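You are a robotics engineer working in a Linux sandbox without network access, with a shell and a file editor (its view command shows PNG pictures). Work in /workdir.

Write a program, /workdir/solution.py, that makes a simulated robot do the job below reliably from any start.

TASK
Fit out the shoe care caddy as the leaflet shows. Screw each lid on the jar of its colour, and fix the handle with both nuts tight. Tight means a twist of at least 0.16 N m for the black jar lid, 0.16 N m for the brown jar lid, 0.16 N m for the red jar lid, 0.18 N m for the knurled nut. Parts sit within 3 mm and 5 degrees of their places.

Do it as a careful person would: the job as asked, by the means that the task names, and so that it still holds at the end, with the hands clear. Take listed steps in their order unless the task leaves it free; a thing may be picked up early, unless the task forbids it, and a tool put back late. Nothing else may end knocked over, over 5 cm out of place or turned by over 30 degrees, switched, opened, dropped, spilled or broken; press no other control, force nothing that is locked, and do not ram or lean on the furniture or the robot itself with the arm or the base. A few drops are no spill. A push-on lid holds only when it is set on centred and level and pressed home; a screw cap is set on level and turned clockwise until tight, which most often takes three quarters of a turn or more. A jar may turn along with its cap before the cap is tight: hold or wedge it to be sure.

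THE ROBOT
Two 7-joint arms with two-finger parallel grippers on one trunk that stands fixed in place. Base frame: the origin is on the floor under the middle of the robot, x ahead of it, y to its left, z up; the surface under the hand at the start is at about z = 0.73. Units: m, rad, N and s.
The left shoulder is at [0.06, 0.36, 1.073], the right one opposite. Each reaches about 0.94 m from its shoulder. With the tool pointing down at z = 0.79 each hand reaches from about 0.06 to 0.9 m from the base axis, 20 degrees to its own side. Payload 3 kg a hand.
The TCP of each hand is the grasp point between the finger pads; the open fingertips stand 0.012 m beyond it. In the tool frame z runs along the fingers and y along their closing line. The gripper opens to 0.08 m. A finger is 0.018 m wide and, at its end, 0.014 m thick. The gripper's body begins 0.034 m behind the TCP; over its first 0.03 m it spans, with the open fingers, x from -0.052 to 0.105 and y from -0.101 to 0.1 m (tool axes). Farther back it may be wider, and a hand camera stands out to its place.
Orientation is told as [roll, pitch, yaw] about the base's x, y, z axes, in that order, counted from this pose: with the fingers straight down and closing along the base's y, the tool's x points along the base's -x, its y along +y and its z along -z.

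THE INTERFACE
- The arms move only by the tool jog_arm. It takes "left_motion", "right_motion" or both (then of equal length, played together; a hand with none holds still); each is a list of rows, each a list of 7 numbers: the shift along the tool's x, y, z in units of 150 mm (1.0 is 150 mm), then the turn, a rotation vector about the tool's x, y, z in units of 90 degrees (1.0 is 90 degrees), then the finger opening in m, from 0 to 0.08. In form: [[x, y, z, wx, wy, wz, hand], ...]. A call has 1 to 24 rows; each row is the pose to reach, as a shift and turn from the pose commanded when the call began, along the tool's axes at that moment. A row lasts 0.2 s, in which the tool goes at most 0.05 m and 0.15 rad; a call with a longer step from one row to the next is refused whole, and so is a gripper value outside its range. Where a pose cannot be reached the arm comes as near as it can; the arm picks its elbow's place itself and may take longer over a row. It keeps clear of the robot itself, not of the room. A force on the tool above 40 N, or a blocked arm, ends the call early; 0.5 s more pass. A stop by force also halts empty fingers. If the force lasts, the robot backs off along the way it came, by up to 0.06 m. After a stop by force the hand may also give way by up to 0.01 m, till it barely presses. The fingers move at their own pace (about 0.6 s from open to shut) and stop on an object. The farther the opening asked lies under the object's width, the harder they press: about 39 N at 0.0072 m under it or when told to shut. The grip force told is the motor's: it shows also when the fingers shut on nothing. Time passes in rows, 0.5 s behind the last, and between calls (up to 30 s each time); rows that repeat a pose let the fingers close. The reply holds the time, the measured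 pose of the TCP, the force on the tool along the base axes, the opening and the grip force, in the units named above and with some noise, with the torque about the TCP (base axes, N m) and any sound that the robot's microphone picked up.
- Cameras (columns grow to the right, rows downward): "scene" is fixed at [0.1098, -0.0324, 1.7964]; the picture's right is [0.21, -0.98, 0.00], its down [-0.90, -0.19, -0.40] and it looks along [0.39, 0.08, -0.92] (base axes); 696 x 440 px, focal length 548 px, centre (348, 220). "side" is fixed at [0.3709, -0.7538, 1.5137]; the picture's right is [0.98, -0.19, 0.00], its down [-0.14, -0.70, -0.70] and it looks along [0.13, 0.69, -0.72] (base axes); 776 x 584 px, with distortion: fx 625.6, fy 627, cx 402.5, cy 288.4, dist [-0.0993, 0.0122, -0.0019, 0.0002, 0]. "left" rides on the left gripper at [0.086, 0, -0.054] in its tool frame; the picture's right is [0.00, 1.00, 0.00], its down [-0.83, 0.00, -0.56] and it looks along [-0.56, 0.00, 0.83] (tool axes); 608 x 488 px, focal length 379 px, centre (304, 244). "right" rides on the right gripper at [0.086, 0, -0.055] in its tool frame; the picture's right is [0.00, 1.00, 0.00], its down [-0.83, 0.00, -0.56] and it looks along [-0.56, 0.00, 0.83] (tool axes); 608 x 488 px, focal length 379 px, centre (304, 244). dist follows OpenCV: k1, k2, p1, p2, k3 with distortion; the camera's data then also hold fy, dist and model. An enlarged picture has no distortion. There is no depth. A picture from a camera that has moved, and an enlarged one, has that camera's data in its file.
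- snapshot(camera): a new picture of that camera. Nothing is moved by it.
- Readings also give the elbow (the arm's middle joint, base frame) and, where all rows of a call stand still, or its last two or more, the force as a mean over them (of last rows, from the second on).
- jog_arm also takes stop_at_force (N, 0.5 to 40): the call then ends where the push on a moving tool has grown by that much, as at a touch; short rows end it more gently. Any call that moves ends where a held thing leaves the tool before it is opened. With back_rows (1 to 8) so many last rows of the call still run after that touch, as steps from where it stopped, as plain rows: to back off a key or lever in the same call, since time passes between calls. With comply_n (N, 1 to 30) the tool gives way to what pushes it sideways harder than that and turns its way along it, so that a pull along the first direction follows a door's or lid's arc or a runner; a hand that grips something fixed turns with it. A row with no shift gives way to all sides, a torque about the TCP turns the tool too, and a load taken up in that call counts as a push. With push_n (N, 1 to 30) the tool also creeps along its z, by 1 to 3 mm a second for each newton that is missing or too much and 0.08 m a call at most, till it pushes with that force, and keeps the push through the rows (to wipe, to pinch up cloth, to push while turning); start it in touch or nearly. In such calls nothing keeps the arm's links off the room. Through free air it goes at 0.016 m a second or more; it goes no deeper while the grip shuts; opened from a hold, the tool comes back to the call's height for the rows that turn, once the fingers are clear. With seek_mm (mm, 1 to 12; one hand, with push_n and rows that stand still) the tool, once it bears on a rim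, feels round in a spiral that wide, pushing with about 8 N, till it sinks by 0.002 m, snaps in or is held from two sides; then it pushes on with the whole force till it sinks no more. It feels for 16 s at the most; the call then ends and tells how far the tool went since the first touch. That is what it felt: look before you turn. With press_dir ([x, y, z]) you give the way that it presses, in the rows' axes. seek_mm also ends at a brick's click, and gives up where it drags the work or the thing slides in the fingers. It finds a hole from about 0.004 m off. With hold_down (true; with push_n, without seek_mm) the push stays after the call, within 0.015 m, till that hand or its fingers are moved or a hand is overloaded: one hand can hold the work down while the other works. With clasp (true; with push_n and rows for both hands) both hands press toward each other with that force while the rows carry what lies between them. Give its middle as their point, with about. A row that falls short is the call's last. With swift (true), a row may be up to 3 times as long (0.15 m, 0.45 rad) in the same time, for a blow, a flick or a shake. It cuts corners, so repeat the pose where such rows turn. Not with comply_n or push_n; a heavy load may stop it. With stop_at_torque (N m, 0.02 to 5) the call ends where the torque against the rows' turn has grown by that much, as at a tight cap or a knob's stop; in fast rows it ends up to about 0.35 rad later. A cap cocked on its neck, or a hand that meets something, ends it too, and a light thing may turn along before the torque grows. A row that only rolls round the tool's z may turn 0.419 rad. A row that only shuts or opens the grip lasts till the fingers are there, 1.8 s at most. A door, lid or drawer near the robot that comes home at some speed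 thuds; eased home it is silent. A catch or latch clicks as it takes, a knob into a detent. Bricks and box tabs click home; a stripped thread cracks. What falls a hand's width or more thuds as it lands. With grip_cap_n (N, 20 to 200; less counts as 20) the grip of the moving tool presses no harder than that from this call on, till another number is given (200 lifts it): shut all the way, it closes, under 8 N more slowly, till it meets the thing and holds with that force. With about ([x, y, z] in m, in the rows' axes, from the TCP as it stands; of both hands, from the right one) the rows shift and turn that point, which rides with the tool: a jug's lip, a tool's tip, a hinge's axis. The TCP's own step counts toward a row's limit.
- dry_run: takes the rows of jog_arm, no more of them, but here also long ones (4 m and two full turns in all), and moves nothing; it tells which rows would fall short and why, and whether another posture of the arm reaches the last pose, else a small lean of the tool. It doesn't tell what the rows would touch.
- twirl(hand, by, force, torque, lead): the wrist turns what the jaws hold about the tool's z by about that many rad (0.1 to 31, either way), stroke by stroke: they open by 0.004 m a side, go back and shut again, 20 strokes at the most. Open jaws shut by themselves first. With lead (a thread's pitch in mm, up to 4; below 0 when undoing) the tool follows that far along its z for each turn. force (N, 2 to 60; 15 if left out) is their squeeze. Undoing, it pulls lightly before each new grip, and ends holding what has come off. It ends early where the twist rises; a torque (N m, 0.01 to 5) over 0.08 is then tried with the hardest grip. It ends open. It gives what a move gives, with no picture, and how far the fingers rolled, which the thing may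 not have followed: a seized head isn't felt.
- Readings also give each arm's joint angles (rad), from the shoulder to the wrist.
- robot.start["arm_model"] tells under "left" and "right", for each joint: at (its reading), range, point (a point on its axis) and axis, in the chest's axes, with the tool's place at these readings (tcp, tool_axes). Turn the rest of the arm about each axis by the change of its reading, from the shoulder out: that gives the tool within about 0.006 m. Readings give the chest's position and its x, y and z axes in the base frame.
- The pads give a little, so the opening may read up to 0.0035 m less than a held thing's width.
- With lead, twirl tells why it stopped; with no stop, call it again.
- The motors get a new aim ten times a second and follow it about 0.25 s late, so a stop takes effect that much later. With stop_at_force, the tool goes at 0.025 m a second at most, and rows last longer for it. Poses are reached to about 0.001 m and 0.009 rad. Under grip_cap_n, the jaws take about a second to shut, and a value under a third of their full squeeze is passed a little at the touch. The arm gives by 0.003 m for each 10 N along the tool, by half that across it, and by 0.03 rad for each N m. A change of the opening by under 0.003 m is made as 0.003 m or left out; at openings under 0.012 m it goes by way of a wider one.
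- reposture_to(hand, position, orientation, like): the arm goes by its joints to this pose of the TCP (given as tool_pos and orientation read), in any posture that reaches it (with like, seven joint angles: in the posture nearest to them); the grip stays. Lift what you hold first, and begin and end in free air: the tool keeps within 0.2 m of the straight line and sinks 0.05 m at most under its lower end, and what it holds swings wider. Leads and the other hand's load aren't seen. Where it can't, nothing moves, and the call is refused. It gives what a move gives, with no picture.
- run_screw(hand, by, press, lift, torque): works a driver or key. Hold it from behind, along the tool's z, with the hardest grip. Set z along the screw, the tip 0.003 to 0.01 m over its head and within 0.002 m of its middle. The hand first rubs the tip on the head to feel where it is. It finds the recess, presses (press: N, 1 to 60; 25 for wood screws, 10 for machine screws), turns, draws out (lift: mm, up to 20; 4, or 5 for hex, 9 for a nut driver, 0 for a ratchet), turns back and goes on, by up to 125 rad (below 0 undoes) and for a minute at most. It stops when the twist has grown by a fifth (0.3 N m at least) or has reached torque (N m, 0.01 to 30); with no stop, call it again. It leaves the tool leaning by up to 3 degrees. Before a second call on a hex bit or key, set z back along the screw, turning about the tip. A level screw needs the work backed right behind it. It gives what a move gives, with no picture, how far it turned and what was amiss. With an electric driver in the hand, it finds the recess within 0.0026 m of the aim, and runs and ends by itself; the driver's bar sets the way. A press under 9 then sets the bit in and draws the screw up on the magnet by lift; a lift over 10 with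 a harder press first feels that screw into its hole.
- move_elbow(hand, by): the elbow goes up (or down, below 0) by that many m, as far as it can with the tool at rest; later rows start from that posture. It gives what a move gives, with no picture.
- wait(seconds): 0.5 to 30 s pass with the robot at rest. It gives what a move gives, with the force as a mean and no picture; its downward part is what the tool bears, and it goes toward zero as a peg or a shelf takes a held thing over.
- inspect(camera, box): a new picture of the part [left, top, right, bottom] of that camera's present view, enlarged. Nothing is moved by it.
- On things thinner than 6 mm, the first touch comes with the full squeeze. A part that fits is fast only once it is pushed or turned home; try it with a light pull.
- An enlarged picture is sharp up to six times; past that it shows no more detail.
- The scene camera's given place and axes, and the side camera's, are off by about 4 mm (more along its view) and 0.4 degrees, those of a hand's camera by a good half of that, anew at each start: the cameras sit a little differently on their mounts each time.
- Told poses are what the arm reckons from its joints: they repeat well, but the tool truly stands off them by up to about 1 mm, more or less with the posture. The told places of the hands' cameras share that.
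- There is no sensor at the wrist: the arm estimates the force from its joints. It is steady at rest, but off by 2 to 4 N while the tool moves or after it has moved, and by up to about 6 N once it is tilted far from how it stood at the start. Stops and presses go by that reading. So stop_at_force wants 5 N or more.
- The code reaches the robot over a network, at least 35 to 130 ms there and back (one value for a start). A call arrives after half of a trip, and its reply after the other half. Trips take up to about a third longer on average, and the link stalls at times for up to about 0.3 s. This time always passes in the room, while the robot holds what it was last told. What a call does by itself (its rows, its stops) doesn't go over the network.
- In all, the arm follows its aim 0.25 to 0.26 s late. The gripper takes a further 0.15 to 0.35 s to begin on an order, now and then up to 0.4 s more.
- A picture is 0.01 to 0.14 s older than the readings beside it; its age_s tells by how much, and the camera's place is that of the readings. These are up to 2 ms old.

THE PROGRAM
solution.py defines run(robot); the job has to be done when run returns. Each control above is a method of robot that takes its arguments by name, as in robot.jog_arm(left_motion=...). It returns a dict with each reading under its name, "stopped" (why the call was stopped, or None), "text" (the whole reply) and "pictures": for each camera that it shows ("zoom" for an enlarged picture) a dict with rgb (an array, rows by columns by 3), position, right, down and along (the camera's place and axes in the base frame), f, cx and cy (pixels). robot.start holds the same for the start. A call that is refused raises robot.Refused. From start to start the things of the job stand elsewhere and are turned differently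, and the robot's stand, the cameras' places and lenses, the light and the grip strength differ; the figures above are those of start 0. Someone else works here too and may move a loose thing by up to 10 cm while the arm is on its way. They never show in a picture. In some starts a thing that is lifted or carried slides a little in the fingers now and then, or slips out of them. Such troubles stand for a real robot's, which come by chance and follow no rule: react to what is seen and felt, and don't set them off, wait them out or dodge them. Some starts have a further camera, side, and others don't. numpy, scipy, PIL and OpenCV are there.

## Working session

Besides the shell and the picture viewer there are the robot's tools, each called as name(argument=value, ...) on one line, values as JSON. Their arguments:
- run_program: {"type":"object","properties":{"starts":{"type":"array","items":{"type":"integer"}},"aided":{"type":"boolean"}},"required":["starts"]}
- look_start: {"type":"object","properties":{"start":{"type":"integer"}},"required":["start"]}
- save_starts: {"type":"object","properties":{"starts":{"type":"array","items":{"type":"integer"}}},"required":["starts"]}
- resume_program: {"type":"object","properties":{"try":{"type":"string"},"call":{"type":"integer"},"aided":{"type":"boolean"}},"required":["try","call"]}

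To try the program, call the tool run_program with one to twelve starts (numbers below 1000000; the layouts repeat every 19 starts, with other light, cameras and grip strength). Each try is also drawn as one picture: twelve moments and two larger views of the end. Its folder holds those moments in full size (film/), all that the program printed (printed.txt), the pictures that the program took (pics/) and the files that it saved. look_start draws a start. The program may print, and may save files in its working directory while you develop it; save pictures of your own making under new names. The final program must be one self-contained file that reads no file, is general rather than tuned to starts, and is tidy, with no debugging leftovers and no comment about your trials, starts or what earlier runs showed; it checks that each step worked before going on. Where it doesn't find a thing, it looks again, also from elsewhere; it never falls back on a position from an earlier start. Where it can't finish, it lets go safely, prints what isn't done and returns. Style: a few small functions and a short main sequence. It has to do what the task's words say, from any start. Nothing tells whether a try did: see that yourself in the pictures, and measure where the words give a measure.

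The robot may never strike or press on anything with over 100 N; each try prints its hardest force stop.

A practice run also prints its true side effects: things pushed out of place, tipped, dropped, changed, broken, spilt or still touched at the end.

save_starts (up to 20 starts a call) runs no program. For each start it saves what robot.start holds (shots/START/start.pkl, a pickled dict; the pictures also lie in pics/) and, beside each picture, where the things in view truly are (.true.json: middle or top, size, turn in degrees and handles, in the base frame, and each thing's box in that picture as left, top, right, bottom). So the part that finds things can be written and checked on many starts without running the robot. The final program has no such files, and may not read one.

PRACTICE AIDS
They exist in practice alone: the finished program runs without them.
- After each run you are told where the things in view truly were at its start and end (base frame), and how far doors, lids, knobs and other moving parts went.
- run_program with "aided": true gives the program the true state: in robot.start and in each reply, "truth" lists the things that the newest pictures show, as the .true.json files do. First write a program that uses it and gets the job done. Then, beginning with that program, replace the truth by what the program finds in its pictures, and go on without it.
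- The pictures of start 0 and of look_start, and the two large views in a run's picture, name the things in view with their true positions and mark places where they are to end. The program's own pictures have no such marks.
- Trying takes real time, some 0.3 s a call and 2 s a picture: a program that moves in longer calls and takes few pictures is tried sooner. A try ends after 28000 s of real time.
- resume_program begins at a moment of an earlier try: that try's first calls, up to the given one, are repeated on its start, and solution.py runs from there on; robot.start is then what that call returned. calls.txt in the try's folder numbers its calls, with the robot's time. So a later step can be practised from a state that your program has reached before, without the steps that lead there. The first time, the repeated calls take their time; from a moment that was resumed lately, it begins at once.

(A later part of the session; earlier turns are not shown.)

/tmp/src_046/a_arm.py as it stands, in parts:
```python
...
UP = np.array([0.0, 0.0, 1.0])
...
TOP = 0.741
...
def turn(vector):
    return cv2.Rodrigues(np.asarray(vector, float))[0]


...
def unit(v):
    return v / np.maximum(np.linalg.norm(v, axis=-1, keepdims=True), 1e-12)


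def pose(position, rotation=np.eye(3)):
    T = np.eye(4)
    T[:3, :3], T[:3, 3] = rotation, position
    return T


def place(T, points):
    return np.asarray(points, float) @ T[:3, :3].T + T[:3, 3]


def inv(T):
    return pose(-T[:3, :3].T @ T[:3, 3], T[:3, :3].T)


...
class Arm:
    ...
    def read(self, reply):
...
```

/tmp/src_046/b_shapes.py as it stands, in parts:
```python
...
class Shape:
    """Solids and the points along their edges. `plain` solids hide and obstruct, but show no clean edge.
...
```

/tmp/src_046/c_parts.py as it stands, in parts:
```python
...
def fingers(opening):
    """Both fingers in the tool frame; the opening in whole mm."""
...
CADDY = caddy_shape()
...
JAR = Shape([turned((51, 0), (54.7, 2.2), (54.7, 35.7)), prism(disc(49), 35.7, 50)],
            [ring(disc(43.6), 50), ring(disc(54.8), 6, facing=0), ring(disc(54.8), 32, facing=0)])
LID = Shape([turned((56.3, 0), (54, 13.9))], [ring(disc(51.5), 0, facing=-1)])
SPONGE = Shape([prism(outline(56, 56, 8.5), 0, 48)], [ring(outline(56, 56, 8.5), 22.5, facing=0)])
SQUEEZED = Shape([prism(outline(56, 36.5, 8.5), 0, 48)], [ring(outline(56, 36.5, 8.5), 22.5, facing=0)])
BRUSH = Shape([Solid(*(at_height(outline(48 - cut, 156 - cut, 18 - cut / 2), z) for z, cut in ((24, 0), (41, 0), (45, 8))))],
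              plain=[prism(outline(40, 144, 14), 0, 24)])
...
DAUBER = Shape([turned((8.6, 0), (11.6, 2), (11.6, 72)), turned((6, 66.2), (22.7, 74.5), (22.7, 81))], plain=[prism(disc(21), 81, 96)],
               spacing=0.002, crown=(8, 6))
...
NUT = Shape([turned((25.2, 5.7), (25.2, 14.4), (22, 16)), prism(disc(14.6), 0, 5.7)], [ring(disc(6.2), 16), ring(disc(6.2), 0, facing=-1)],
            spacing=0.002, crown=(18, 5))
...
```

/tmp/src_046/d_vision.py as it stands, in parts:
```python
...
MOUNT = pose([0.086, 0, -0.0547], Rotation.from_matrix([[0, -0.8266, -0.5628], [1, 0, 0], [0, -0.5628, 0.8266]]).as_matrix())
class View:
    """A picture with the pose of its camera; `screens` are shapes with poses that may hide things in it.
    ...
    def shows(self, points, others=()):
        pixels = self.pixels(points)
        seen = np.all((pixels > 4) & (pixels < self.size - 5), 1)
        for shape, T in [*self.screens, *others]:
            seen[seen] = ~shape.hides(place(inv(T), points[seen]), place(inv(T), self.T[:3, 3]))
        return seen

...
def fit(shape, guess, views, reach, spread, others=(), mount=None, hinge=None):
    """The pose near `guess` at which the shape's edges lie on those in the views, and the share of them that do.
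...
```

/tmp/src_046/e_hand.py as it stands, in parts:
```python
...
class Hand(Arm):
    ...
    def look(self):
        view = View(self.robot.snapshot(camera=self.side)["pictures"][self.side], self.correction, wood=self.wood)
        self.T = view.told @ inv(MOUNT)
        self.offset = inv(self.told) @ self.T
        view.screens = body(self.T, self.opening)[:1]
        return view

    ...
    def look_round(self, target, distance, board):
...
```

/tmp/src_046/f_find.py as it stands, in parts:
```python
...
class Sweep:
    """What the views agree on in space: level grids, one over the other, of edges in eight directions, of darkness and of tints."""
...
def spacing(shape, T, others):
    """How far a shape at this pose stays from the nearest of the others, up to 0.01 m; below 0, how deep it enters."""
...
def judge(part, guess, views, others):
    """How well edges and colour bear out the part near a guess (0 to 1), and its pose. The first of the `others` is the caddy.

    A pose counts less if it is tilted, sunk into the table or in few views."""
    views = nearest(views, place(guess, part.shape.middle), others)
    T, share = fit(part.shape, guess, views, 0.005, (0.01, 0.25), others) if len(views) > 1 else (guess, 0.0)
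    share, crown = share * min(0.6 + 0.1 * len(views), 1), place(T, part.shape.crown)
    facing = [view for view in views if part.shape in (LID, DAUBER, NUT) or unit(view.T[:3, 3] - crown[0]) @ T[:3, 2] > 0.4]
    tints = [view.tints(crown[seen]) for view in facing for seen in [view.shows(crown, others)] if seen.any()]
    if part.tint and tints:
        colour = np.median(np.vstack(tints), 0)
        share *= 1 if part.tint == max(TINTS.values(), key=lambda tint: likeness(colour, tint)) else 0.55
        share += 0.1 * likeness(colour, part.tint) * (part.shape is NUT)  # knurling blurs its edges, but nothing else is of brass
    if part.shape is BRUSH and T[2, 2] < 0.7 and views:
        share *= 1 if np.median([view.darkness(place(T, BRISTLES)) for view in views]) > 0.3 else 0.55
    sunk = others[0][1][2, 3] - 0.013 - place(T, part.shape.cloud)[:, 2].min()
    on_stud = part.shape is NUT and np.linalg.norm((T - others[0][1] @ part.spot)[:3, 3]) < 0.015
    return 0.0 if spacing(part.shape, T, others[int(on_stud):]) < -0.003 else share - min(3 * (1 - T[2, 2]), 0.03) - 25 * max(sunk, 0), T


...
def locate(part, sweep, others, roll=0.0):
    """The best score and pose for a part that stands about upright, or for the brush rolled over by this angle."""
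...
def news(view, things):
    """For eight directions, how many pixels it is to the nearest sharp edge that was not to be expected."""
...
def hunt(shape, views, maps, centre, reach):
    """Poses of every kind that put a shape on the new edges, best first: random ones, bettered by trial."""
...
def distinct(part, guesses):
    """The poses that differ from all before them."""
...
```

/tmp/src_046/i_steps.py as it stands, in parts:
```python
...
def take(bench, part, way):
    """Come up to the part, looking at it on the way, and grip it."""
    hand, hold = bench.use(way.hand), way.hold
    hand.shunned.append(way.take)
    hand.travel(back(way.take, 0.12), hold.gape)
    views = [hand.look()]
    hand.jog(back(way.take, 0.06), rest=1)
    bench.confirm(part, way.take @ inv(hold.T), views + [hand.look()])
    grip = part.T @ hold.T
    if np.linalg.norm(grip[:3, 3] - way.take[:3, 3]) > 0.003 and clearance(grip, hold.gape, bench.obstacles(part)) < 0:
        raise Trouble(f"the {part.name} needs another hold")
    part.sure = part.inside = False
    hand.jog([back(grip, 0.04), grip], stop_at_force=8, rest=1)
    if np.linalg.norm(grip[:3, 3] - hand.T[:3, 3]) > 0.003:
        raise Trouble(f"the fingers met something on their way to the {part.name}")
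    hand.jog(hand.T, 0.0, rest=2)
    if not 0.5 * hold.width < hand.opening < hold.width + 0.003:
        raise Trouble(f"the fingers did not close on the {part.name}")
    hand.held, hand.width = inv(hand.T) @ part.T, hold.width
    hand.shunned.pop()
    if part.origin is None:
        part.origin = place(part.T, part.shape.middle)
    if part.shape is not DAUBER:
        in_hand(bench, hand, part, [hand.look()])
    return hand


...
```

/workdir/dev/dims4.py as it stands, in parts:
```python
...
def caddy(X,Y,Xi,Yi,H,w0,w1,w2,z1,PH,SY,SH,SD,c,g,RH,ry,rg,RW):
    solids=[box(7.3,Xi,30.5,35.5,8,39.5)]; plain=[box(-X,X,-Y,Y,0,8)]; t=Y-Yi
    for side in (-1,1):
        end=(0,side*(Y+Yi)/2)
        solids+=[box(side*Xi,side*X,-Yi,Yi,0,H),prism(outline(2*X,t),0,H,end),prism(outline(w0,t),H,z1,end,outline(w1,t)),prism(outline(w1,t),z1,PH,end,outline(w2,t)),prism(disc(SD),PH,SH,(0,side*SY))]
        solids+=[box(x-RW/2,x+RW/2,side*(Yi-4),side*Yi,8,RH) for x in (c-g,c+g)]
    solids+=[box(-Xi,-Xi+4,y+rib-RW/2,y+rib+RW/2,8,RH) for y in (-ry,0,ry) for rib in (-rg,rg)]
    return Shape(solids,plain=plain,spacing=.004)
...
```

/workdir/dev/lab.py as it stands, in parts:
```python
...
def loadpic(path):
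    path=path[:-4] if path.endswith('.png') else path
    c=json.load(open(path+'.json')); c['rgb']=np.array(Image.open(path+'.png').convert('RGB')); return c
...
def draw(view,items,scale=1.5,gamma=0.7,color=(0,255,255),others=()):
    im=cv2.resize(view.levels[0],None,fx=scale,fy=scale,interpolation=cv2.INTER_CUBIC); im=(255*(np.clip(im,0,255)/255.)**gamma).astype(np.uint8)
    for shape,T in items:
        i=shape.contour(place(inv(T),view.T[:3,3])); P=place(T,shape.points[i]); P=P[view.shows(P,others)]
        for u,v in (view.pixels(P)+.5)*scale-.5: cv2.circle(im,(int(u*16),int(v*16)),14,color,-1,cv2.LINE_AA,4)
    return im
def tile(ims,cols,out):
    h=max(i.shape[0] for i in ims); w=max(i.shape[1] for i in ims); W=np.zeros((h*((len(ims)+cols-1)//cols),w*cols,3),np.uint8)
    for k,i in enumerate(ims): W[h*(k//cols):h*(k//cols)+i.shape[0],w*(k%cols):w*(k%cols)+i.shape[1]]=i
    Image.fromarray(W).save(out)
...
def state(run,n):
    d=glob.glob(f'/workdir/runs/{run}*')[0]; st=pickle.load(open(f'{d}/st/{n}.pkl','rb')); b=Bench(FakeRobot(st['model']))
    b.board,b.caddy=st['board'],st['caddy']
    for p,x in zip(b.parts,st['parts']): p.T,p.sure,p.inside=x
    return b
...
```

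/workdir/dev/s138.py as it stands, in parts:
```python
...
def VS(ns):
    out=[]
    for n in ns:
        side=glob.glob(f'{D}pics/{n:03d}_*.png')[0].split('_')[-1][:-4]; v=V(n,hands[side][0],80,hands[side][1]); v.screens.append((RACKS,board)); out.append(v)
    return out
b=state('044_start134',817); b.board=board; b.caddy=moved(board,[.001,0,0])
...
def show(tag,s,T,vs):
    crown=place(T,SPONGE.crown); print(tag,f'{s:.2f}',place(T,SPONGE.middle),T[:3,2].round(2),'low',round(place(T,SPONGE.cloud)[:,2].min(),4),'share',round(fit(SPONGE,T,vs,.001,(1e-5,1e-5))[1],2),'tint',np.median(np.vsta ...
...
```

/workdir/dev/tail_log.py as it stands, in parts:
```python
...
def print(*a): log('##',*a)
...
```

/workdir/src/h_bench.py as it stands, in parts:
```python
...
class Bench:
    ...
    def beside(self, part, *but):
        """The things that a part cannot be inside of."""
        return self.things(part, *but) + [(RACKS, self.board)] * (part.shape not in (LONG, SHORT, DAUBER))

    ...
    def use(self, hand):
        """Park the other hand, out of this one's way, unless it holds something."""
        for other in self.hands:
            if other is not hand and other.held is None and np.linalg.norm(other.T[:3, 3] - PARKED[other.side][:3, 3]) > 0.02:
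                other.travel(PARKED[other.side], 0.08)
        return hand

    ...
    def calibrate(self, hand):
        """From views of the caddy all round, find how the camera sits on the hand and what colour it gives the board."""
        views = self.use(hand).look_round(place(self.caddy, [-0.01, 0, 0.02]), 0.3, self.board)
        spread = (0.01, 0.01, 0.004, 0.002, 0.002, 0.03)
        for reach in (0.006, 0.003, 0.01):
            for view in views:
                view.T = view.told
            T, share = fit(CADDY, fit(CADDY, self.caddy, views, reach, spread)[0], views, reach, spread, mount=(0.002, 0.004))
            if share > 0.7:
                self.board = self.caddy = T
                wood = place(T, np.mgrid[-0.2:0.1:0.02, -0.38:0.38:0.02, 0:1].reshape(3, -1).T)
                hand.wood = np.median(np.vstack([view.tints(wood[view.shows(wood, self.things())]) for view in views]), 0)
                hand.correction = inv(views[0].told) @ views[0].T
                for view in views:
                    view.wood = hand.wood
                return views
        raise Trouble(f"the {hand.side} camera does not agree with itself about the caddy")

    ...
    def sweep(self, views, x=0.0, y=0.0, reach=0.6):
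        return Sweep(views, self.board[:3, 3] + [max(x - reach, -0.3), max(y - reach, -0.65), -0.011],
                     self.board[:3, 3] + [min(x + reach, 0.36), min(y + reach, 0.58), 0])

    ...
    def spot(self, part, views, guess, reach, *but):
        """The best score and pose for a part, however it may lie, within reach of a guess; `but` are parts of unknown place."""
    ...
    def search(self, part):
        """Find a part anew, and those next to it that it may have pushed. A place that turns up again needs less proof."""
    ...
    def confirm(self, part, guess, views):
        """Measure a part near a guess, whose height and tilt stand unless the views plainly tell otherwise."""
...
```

View /tmp/p.png

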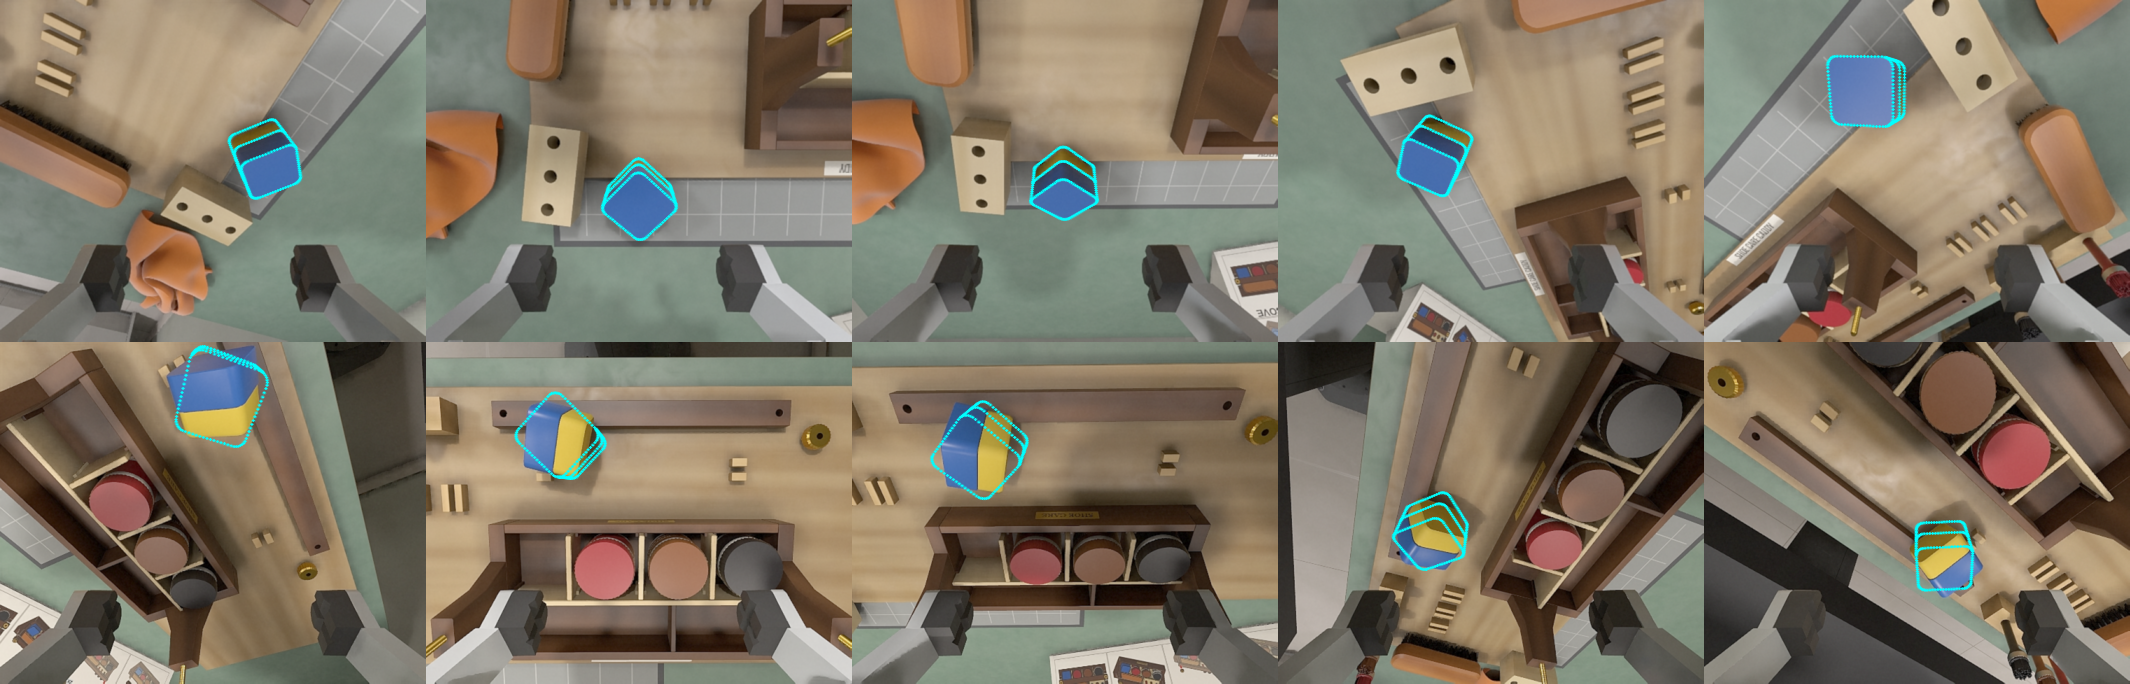

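```bash
cd /workdir; python3 - <<'E'
def sub(p,a,b):
    s=open(p).read(); assert s.count(a)==1,(p,a,s.count(a)); open(p,'w').write(s.replace(a,b))
sub('src/c_parts.py','''BRUSH = Shape(''','''BLUE = np.array([turn(UP * k * np.pi / 2) @ point for k in range(4) for point in ((8, 0, 48), (28, -9, 36), (28, 9, 36))]) / 1000
BRUSH = Shape(''')
sub('src/f_find.py','''    share, crown = share * min(0.6 + 0.1 * len(views), 1), place(T, part.shape.crown)
    facing = [view for view in views if part.shape in (LID, DAUBER, NUT) or unit(view.T[:3, 3] - crown[0]) @ T[:3, 2] > 0.4]
    tints = [view.tints(crown[seen]) for view in facing for seen in [view.shows(crown, others)] if seen.any()]
''','''    soft = part.shape is SPONGE
    share, crown = share * min(0.6 + 0.1 * len(views), 1), place(T, BLUE if soft else part.shape.crown)
    facing = [view for view in views if part.shape is not JAR or unit(view.T[:3, 3] - crown[0]) @ T[:3, 2] > 0.4]
    tints = [view.tints(crown[seen]) for view in facing for seen in [view.shows(crown, others + [(SPONGE, T)] * soft)] if seen.any()]
''')
sub('src/f_find.py','''(part.shape is NUT)  # knurling blurs its edges, but nothing else is of brass''','''(soft or part.shape is NUT)  # their edges are blurred, but their colours are rare''')
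sub('src/f_find.py','''others[int(on_stud):]) < -0.003 else''','''others[int(on_stud):]) < -0.003 - 0.006 * soft else''')
sub('src/i_steps.py','''    bench.confirm(part, way.take @ inv(hold.T), views + [hand.look()])
    grip''','''    if part.shape is SPONGE and bench.offering:
        part.T = way.take @ inv(hold.T)  # the other hand squeezes it out of shape, so that hand's measurement stands
    else:
        bench.confirm(part, way.take @ inv(hold.T), views + [hand.look()])
    grip''')
E
cd dev; export PYTHONPATH=.:$PYTHONPATH OMP_NUM_THREADS=1; cat > s138b.py <<'E'
from s138 import *
def two(c):
    ns,g=c; vs=VS(ns); others=b.beside(sponge); maps=[news(v,others) for v in vs]; t=time.time()
    for T in itertools.islice(distinct(sponge,hunt(SPONGE,vs,maps,np.r_[g[:2],.741],.1)),12):
        s,S=judge(sponge,T,vs,others); print(ns[0],f'{s:.2f}',place(S,SPONGE.middle).round(3),S[:3,2].round(2),round(fit(SPONGE,S,vs,.001,(1e-5,1e-5))[1],2),round(spacing(SPONGE,S,others),4))
    guess=pose(np.array(g)-SPONGE.middle); s,T=b.spot(sponge,vs,guess,.1); show(f'{ns[0]} spot',s,T,vs)
    return [draw(v,[(SPONGE,T)],.7) for v in vs]
if __name__=='__main__':
    import multiprocessing as mp
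    tile(sum(mp.Pool(2).map(two,[((618,621,624,627,631),(.64,-.228,.762)),((836,839,842,845,848),(.366,-.036,.778))],1),[]),5,'/tmp/p.png')
E
python3 s138b.py | sort -s -k1,1
```

```text
618 0.34 [ 0.641 -0.228  0.761] [-0.23 -0.   -0.97] 0.68 0.01
618 0.75 [ 0.641 -0.228  0.761] [ 0.22 -0.    0.97] 0.7 0.01
618 0.34 [ 0.641 -0.228  0.761] [-0.23 -0.   -0.97] 0.68 0.01
618 0.75 [ 0.641 -0.228  0.761] [ 0.22 -0.    0.97] 0.7 0.01
618 0.07 [ 0.649 -0.221  0.762] [ 0.36  0.52 -0.77] 0.47 0.01
618 0.09 [ 0.646 -0.223  0.756] [ 0.06  0.19 -0.98] 0.43 0.01
618 0.40 [ 0.647 -0.224  0.757] [-0.06 -0.19  0.98] 0.46 0.01
618 0.34 [ 0.641 -0.228  0.761] [-0.23 -0.   -0.97] 0.68 0.01
618 0.37 [ 0.648 -0.222  0.763] [-0.36 -0.52  0.78] 0.46 0.01
618 0.34 [ 0.641 -0.228  0.761] [-0.23 -0.   -0.97] 0.68 0.01
618 0.15 [ 0.647 -0.23   0.767] [ 0.2  -0.21 -0.96] 0.32 0.01
618 0.27 [ 0.647 -0.222  0.757] [-0.27 -0.4   0.87] 0.43 0.01
618 spot 0.75 [ 0.6412 -0.2277  0.7609] [ 0.22 -0.    0.97] low 0.7295 share 0.7 tint [-0.7844  0.9436]
836 0.68 [ 0.366 -0.039  0.779] [-0.26 -0.96  0.14] 0.61 -0.0046
836 0.24 [ 0.366 -0.039  0.779] [ 0.24  0.96 -0.12] 0.49 -0.0045
836 0.68 [ 0.366 -0.039  0.779] [-0.25 -0.96  0.14] 0.61 -0.0046
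836 0.24 [ 0.366 -0.039  0.779] [ 0.25  0.96 -0.14] 0.49 -0.0047
836 0.47 [ 0.365 -0.043  0.779] [0.35 0.01 0.94] 0.46 -0.005
836 0.22 [ 0.364 -0.043  0.779] [-0.32 -0.01 -0.95] 0.46 -0.0047
836 0.19 [ 0.364 -0.04   0.779] [-0.89  0.27  0.37] 0.4 -0.0018
836 0.24 [ 0.366 -0.039  0.779] [ 0.24  0.96 -0.12] 0.49 -0.0045
836 0.68 [ 0.366 -0.039  0.779] [-0.26 -0.96  0.14] 0.61 -0.0046
836 0.23 [ 0.366 -0.039  0.779] [ 0.24  0.96 -0.12] 0.49 -0.0044
836 0.68 [ 0.366 -0.039  0.779] [-0.25 -0.96  0.14] 0.61 -0.0046
836 0.16 [ 0.367 -0.038  0.777] [-0.18  0.13 -0.98] 0.35 -0.0083
836 spot 0.68 [ 0.3659 -0.0391  0.7786] [-0.25 -0.96  0.14] low 0.7418 share 0.61 tint [-0.5347  0.8318]
```

View /tmp/p.png

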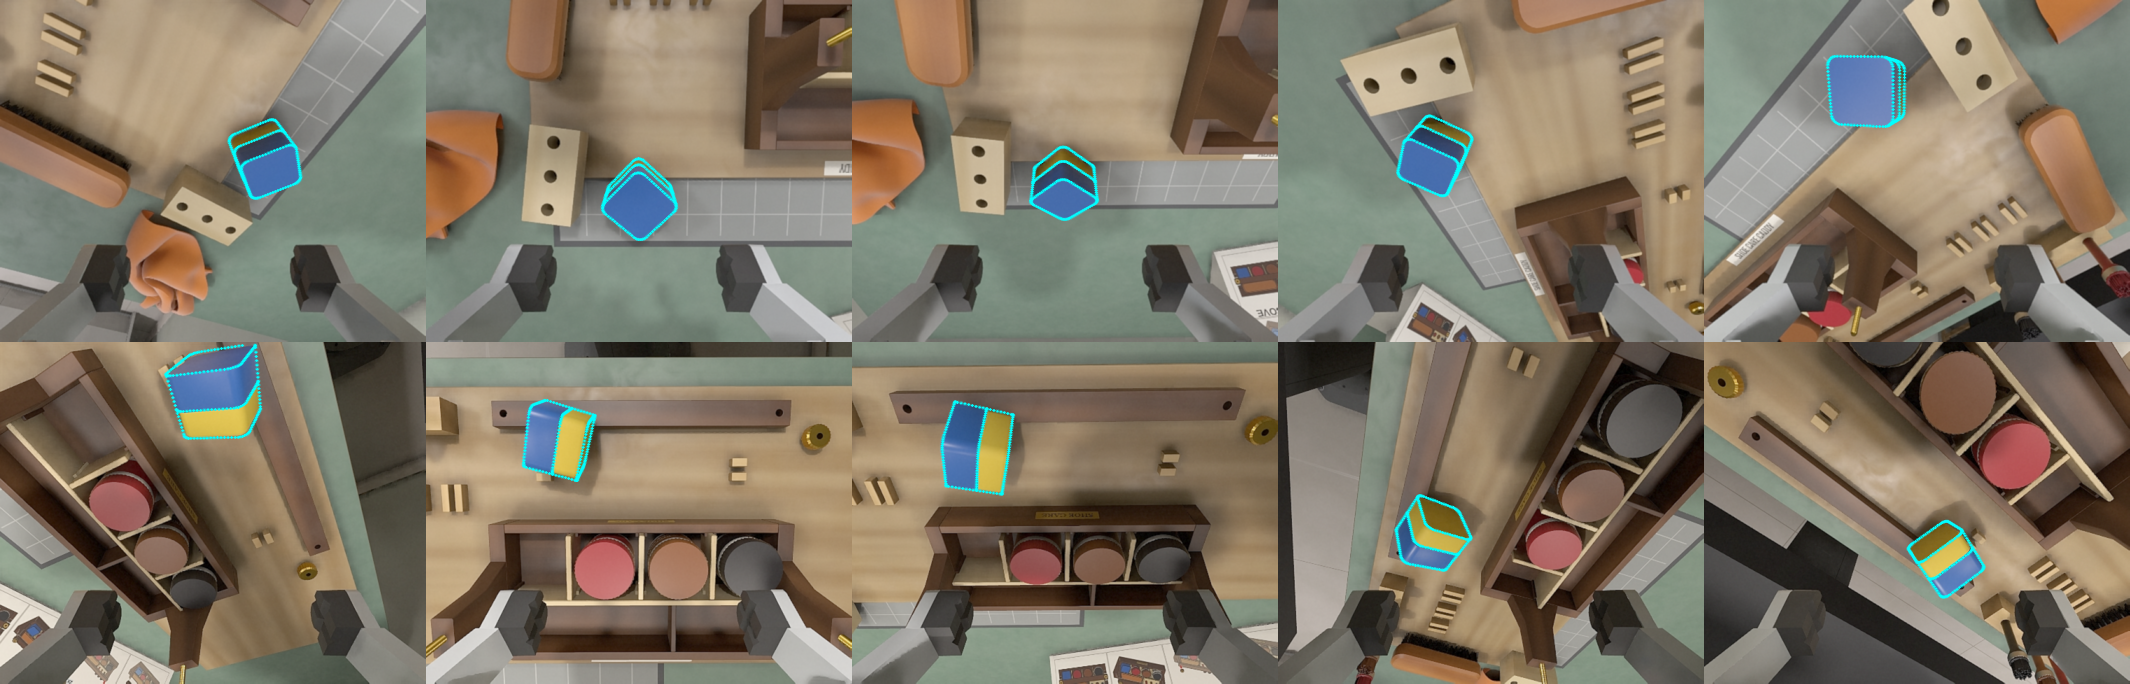

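```bash
cd /workdir; python3 - <<'E'
def sub(p,a,b):
    s=open(p).read(); assert s.count(a)==1,(p,a,s.count(a)); open(p,'w').write(s.replace(a,b))
sub('src/h_bench.py','''        views = self.use(hand).look_round(place(self.caddy, [-0.01, 0, 0.02]), 0.3, self.board)
        spread = (0.01, 0.01, 0.004, 0.002, 0.002, 0.03)
        for reach in (0.006, 0.003, 0.01):
''','''        looks = (self.use(hand).look_round(place(self.caddy, [-0.01, 0, 0.02]), distance, self.board) for distance in (0.3, 0.35))
        spread = (0.01, 0.01, 0.004, 0.002, 0.002, 0.03)
        for views, reach in ((views, reach) for views in looks for reach in (0.006, 0.003, 0.01)):
''')
E
cd dev; export PYTHONPATH=.:$PYTHONPATH OMP_NUM_THREADS=1; cat > t_reg.py <<'E'
from lab import *
def one(D):
    def V(n):
        v=View(loadpic(glob.glob(f'{D}/pics/{n:03d}_*.png')[0])); v.screens=[(fingers(80),v.told@inv(MOUNT))]; return v
    b=state('044_start134',817); out=os.path.basename(D)
    for p in b.parts: p.T=None
    N={s:sorted(int(os.path.basename(f).split('_')[0]) for f in glob.glob(D+f'/pics/*_{s}.png'))[1:] for s in ('right','left')}
    vs=[V(N['right'].pop(0))]; g=Sweep(vs,[0.25,-0.4,TOP],[0.9,0.4,TOP]).search(CADDY,np.arange(-0.6,0.61,0.03),1)
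    b.board=b.caddy=max((fit(CADDY,T,vs,0.005,(0.01,0.01,0.001,0.002,0.002,0.05))[::-1] for T in g[:2]),key=first)[1]; b.use=lambda h:h; allv=[]
    for h in b.hands:
        ns=N[h.side]
        if not ns: return out
        h.look_round=lambda *a:[V(n) for n in ns[:5]]
        vs=b.calibrate(h); out+=f' {h.side} {fit(CADDY,b.caddy,vs,.0005,(1e-6,1e-6))[1]:.2f} {(b.caddy[:3,3]*1000).round(1)}'
        more=[V(n) for n in ns[5:10]]
        for v in more: v.T=v.told@h.correction; v.wood=h.wood
        allv+=vs+more
    sp=b.parts[10]; s,T=locate(sp,b.sweep(allv,.1,-.15,.3),b.beside(sp)); return out+f' sponge {s:.2f} {place(T,SPONGE.middle).round(3)} {T[2,2]:.2f}'
if __name__=='__main__':
    import multiprocessing as mp
    for r in mp.Pool(2).imap(one,sorted(glob.glob('/workdir/runs/04[46]_start*'))): print(r,flush=True)
E
timeout 150 python3 t_reg.py; cd ..; rm -rf /tmp/src_047; cp -r src /tmp/src_047; dev/mk.sh
```

```text
044_start129 right 0.84 [467.7  40.9 741.5] left 0.84 [467.7  40.5 741.5] sponge 0.70 [0.614 0.067 0.754] 1.00
044_start130 right 0.84 [618.6  -8.2 741.6] left 0.83 [618.3  -9.  742.1] sponge 0.77 [ 0.777 -0.253  0.755] 1.00
044_start131 right 0.85 [618.8  -9.6 741.2] left 0.86 [617.6  -8.8 741.3] sponge 0.78 [ 0.765 -0.19   0.754] 1.00
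044_start133 right 0.84 [567.3  -9.  741.3] left 0.83 [567.6  -9.5 741.6] sponge 0.75 [ 0.724 -0.301  0.755] 1.00
044_start134 right 0.85 [568.2 -60.2 740.1] left 0.80 [567.5 -59.9 741.2] sponge 0.74 [ 0.701 -0.068  0.76 ] 0.96
044_start135 right 0.87 [517.9  40.7 741.3] left 0.82 [517.   41.6 741.6] sponge 0.72 [ 0.678 -0.058  0.755] 1.00
046_start136 right 0.85 [ 517.8 -108.8  741. ] left 0.84 [ 518.8 -109.1  741.6] sponge 0.77 [ 0.674 -0.277  0.754] 1.00
046_start137 right 0.85 [568.5  91.4 741.5]
046_start138 right 0.85 [517.5  41.  740.8] left 0.86 [517.2  39.2 742.6] sponge 0.67 [ 0.64  -0.227  0.762] 0.98
046_start139 right 0.85 [568.1  40.4 740.5] left 0.84 [568.   40.7 742.4] sponge 0.73 [0.713 0.059 0.754] 1.00
046_start140 right 0.85 [ 467.7 -109.   741.2] left 0.82 [ 467.5 -109.2  741.5] sponge 0.78 [ 0.49  -0.367  0.766] 1.00
046_start142 right 0.86 [ 467.4 -108.4  740.5] left 0.85 [ 467.9 -109.1  741.5] sponge 0.77 [ 0.542 -0.384  0.765] 1.00
ok
```

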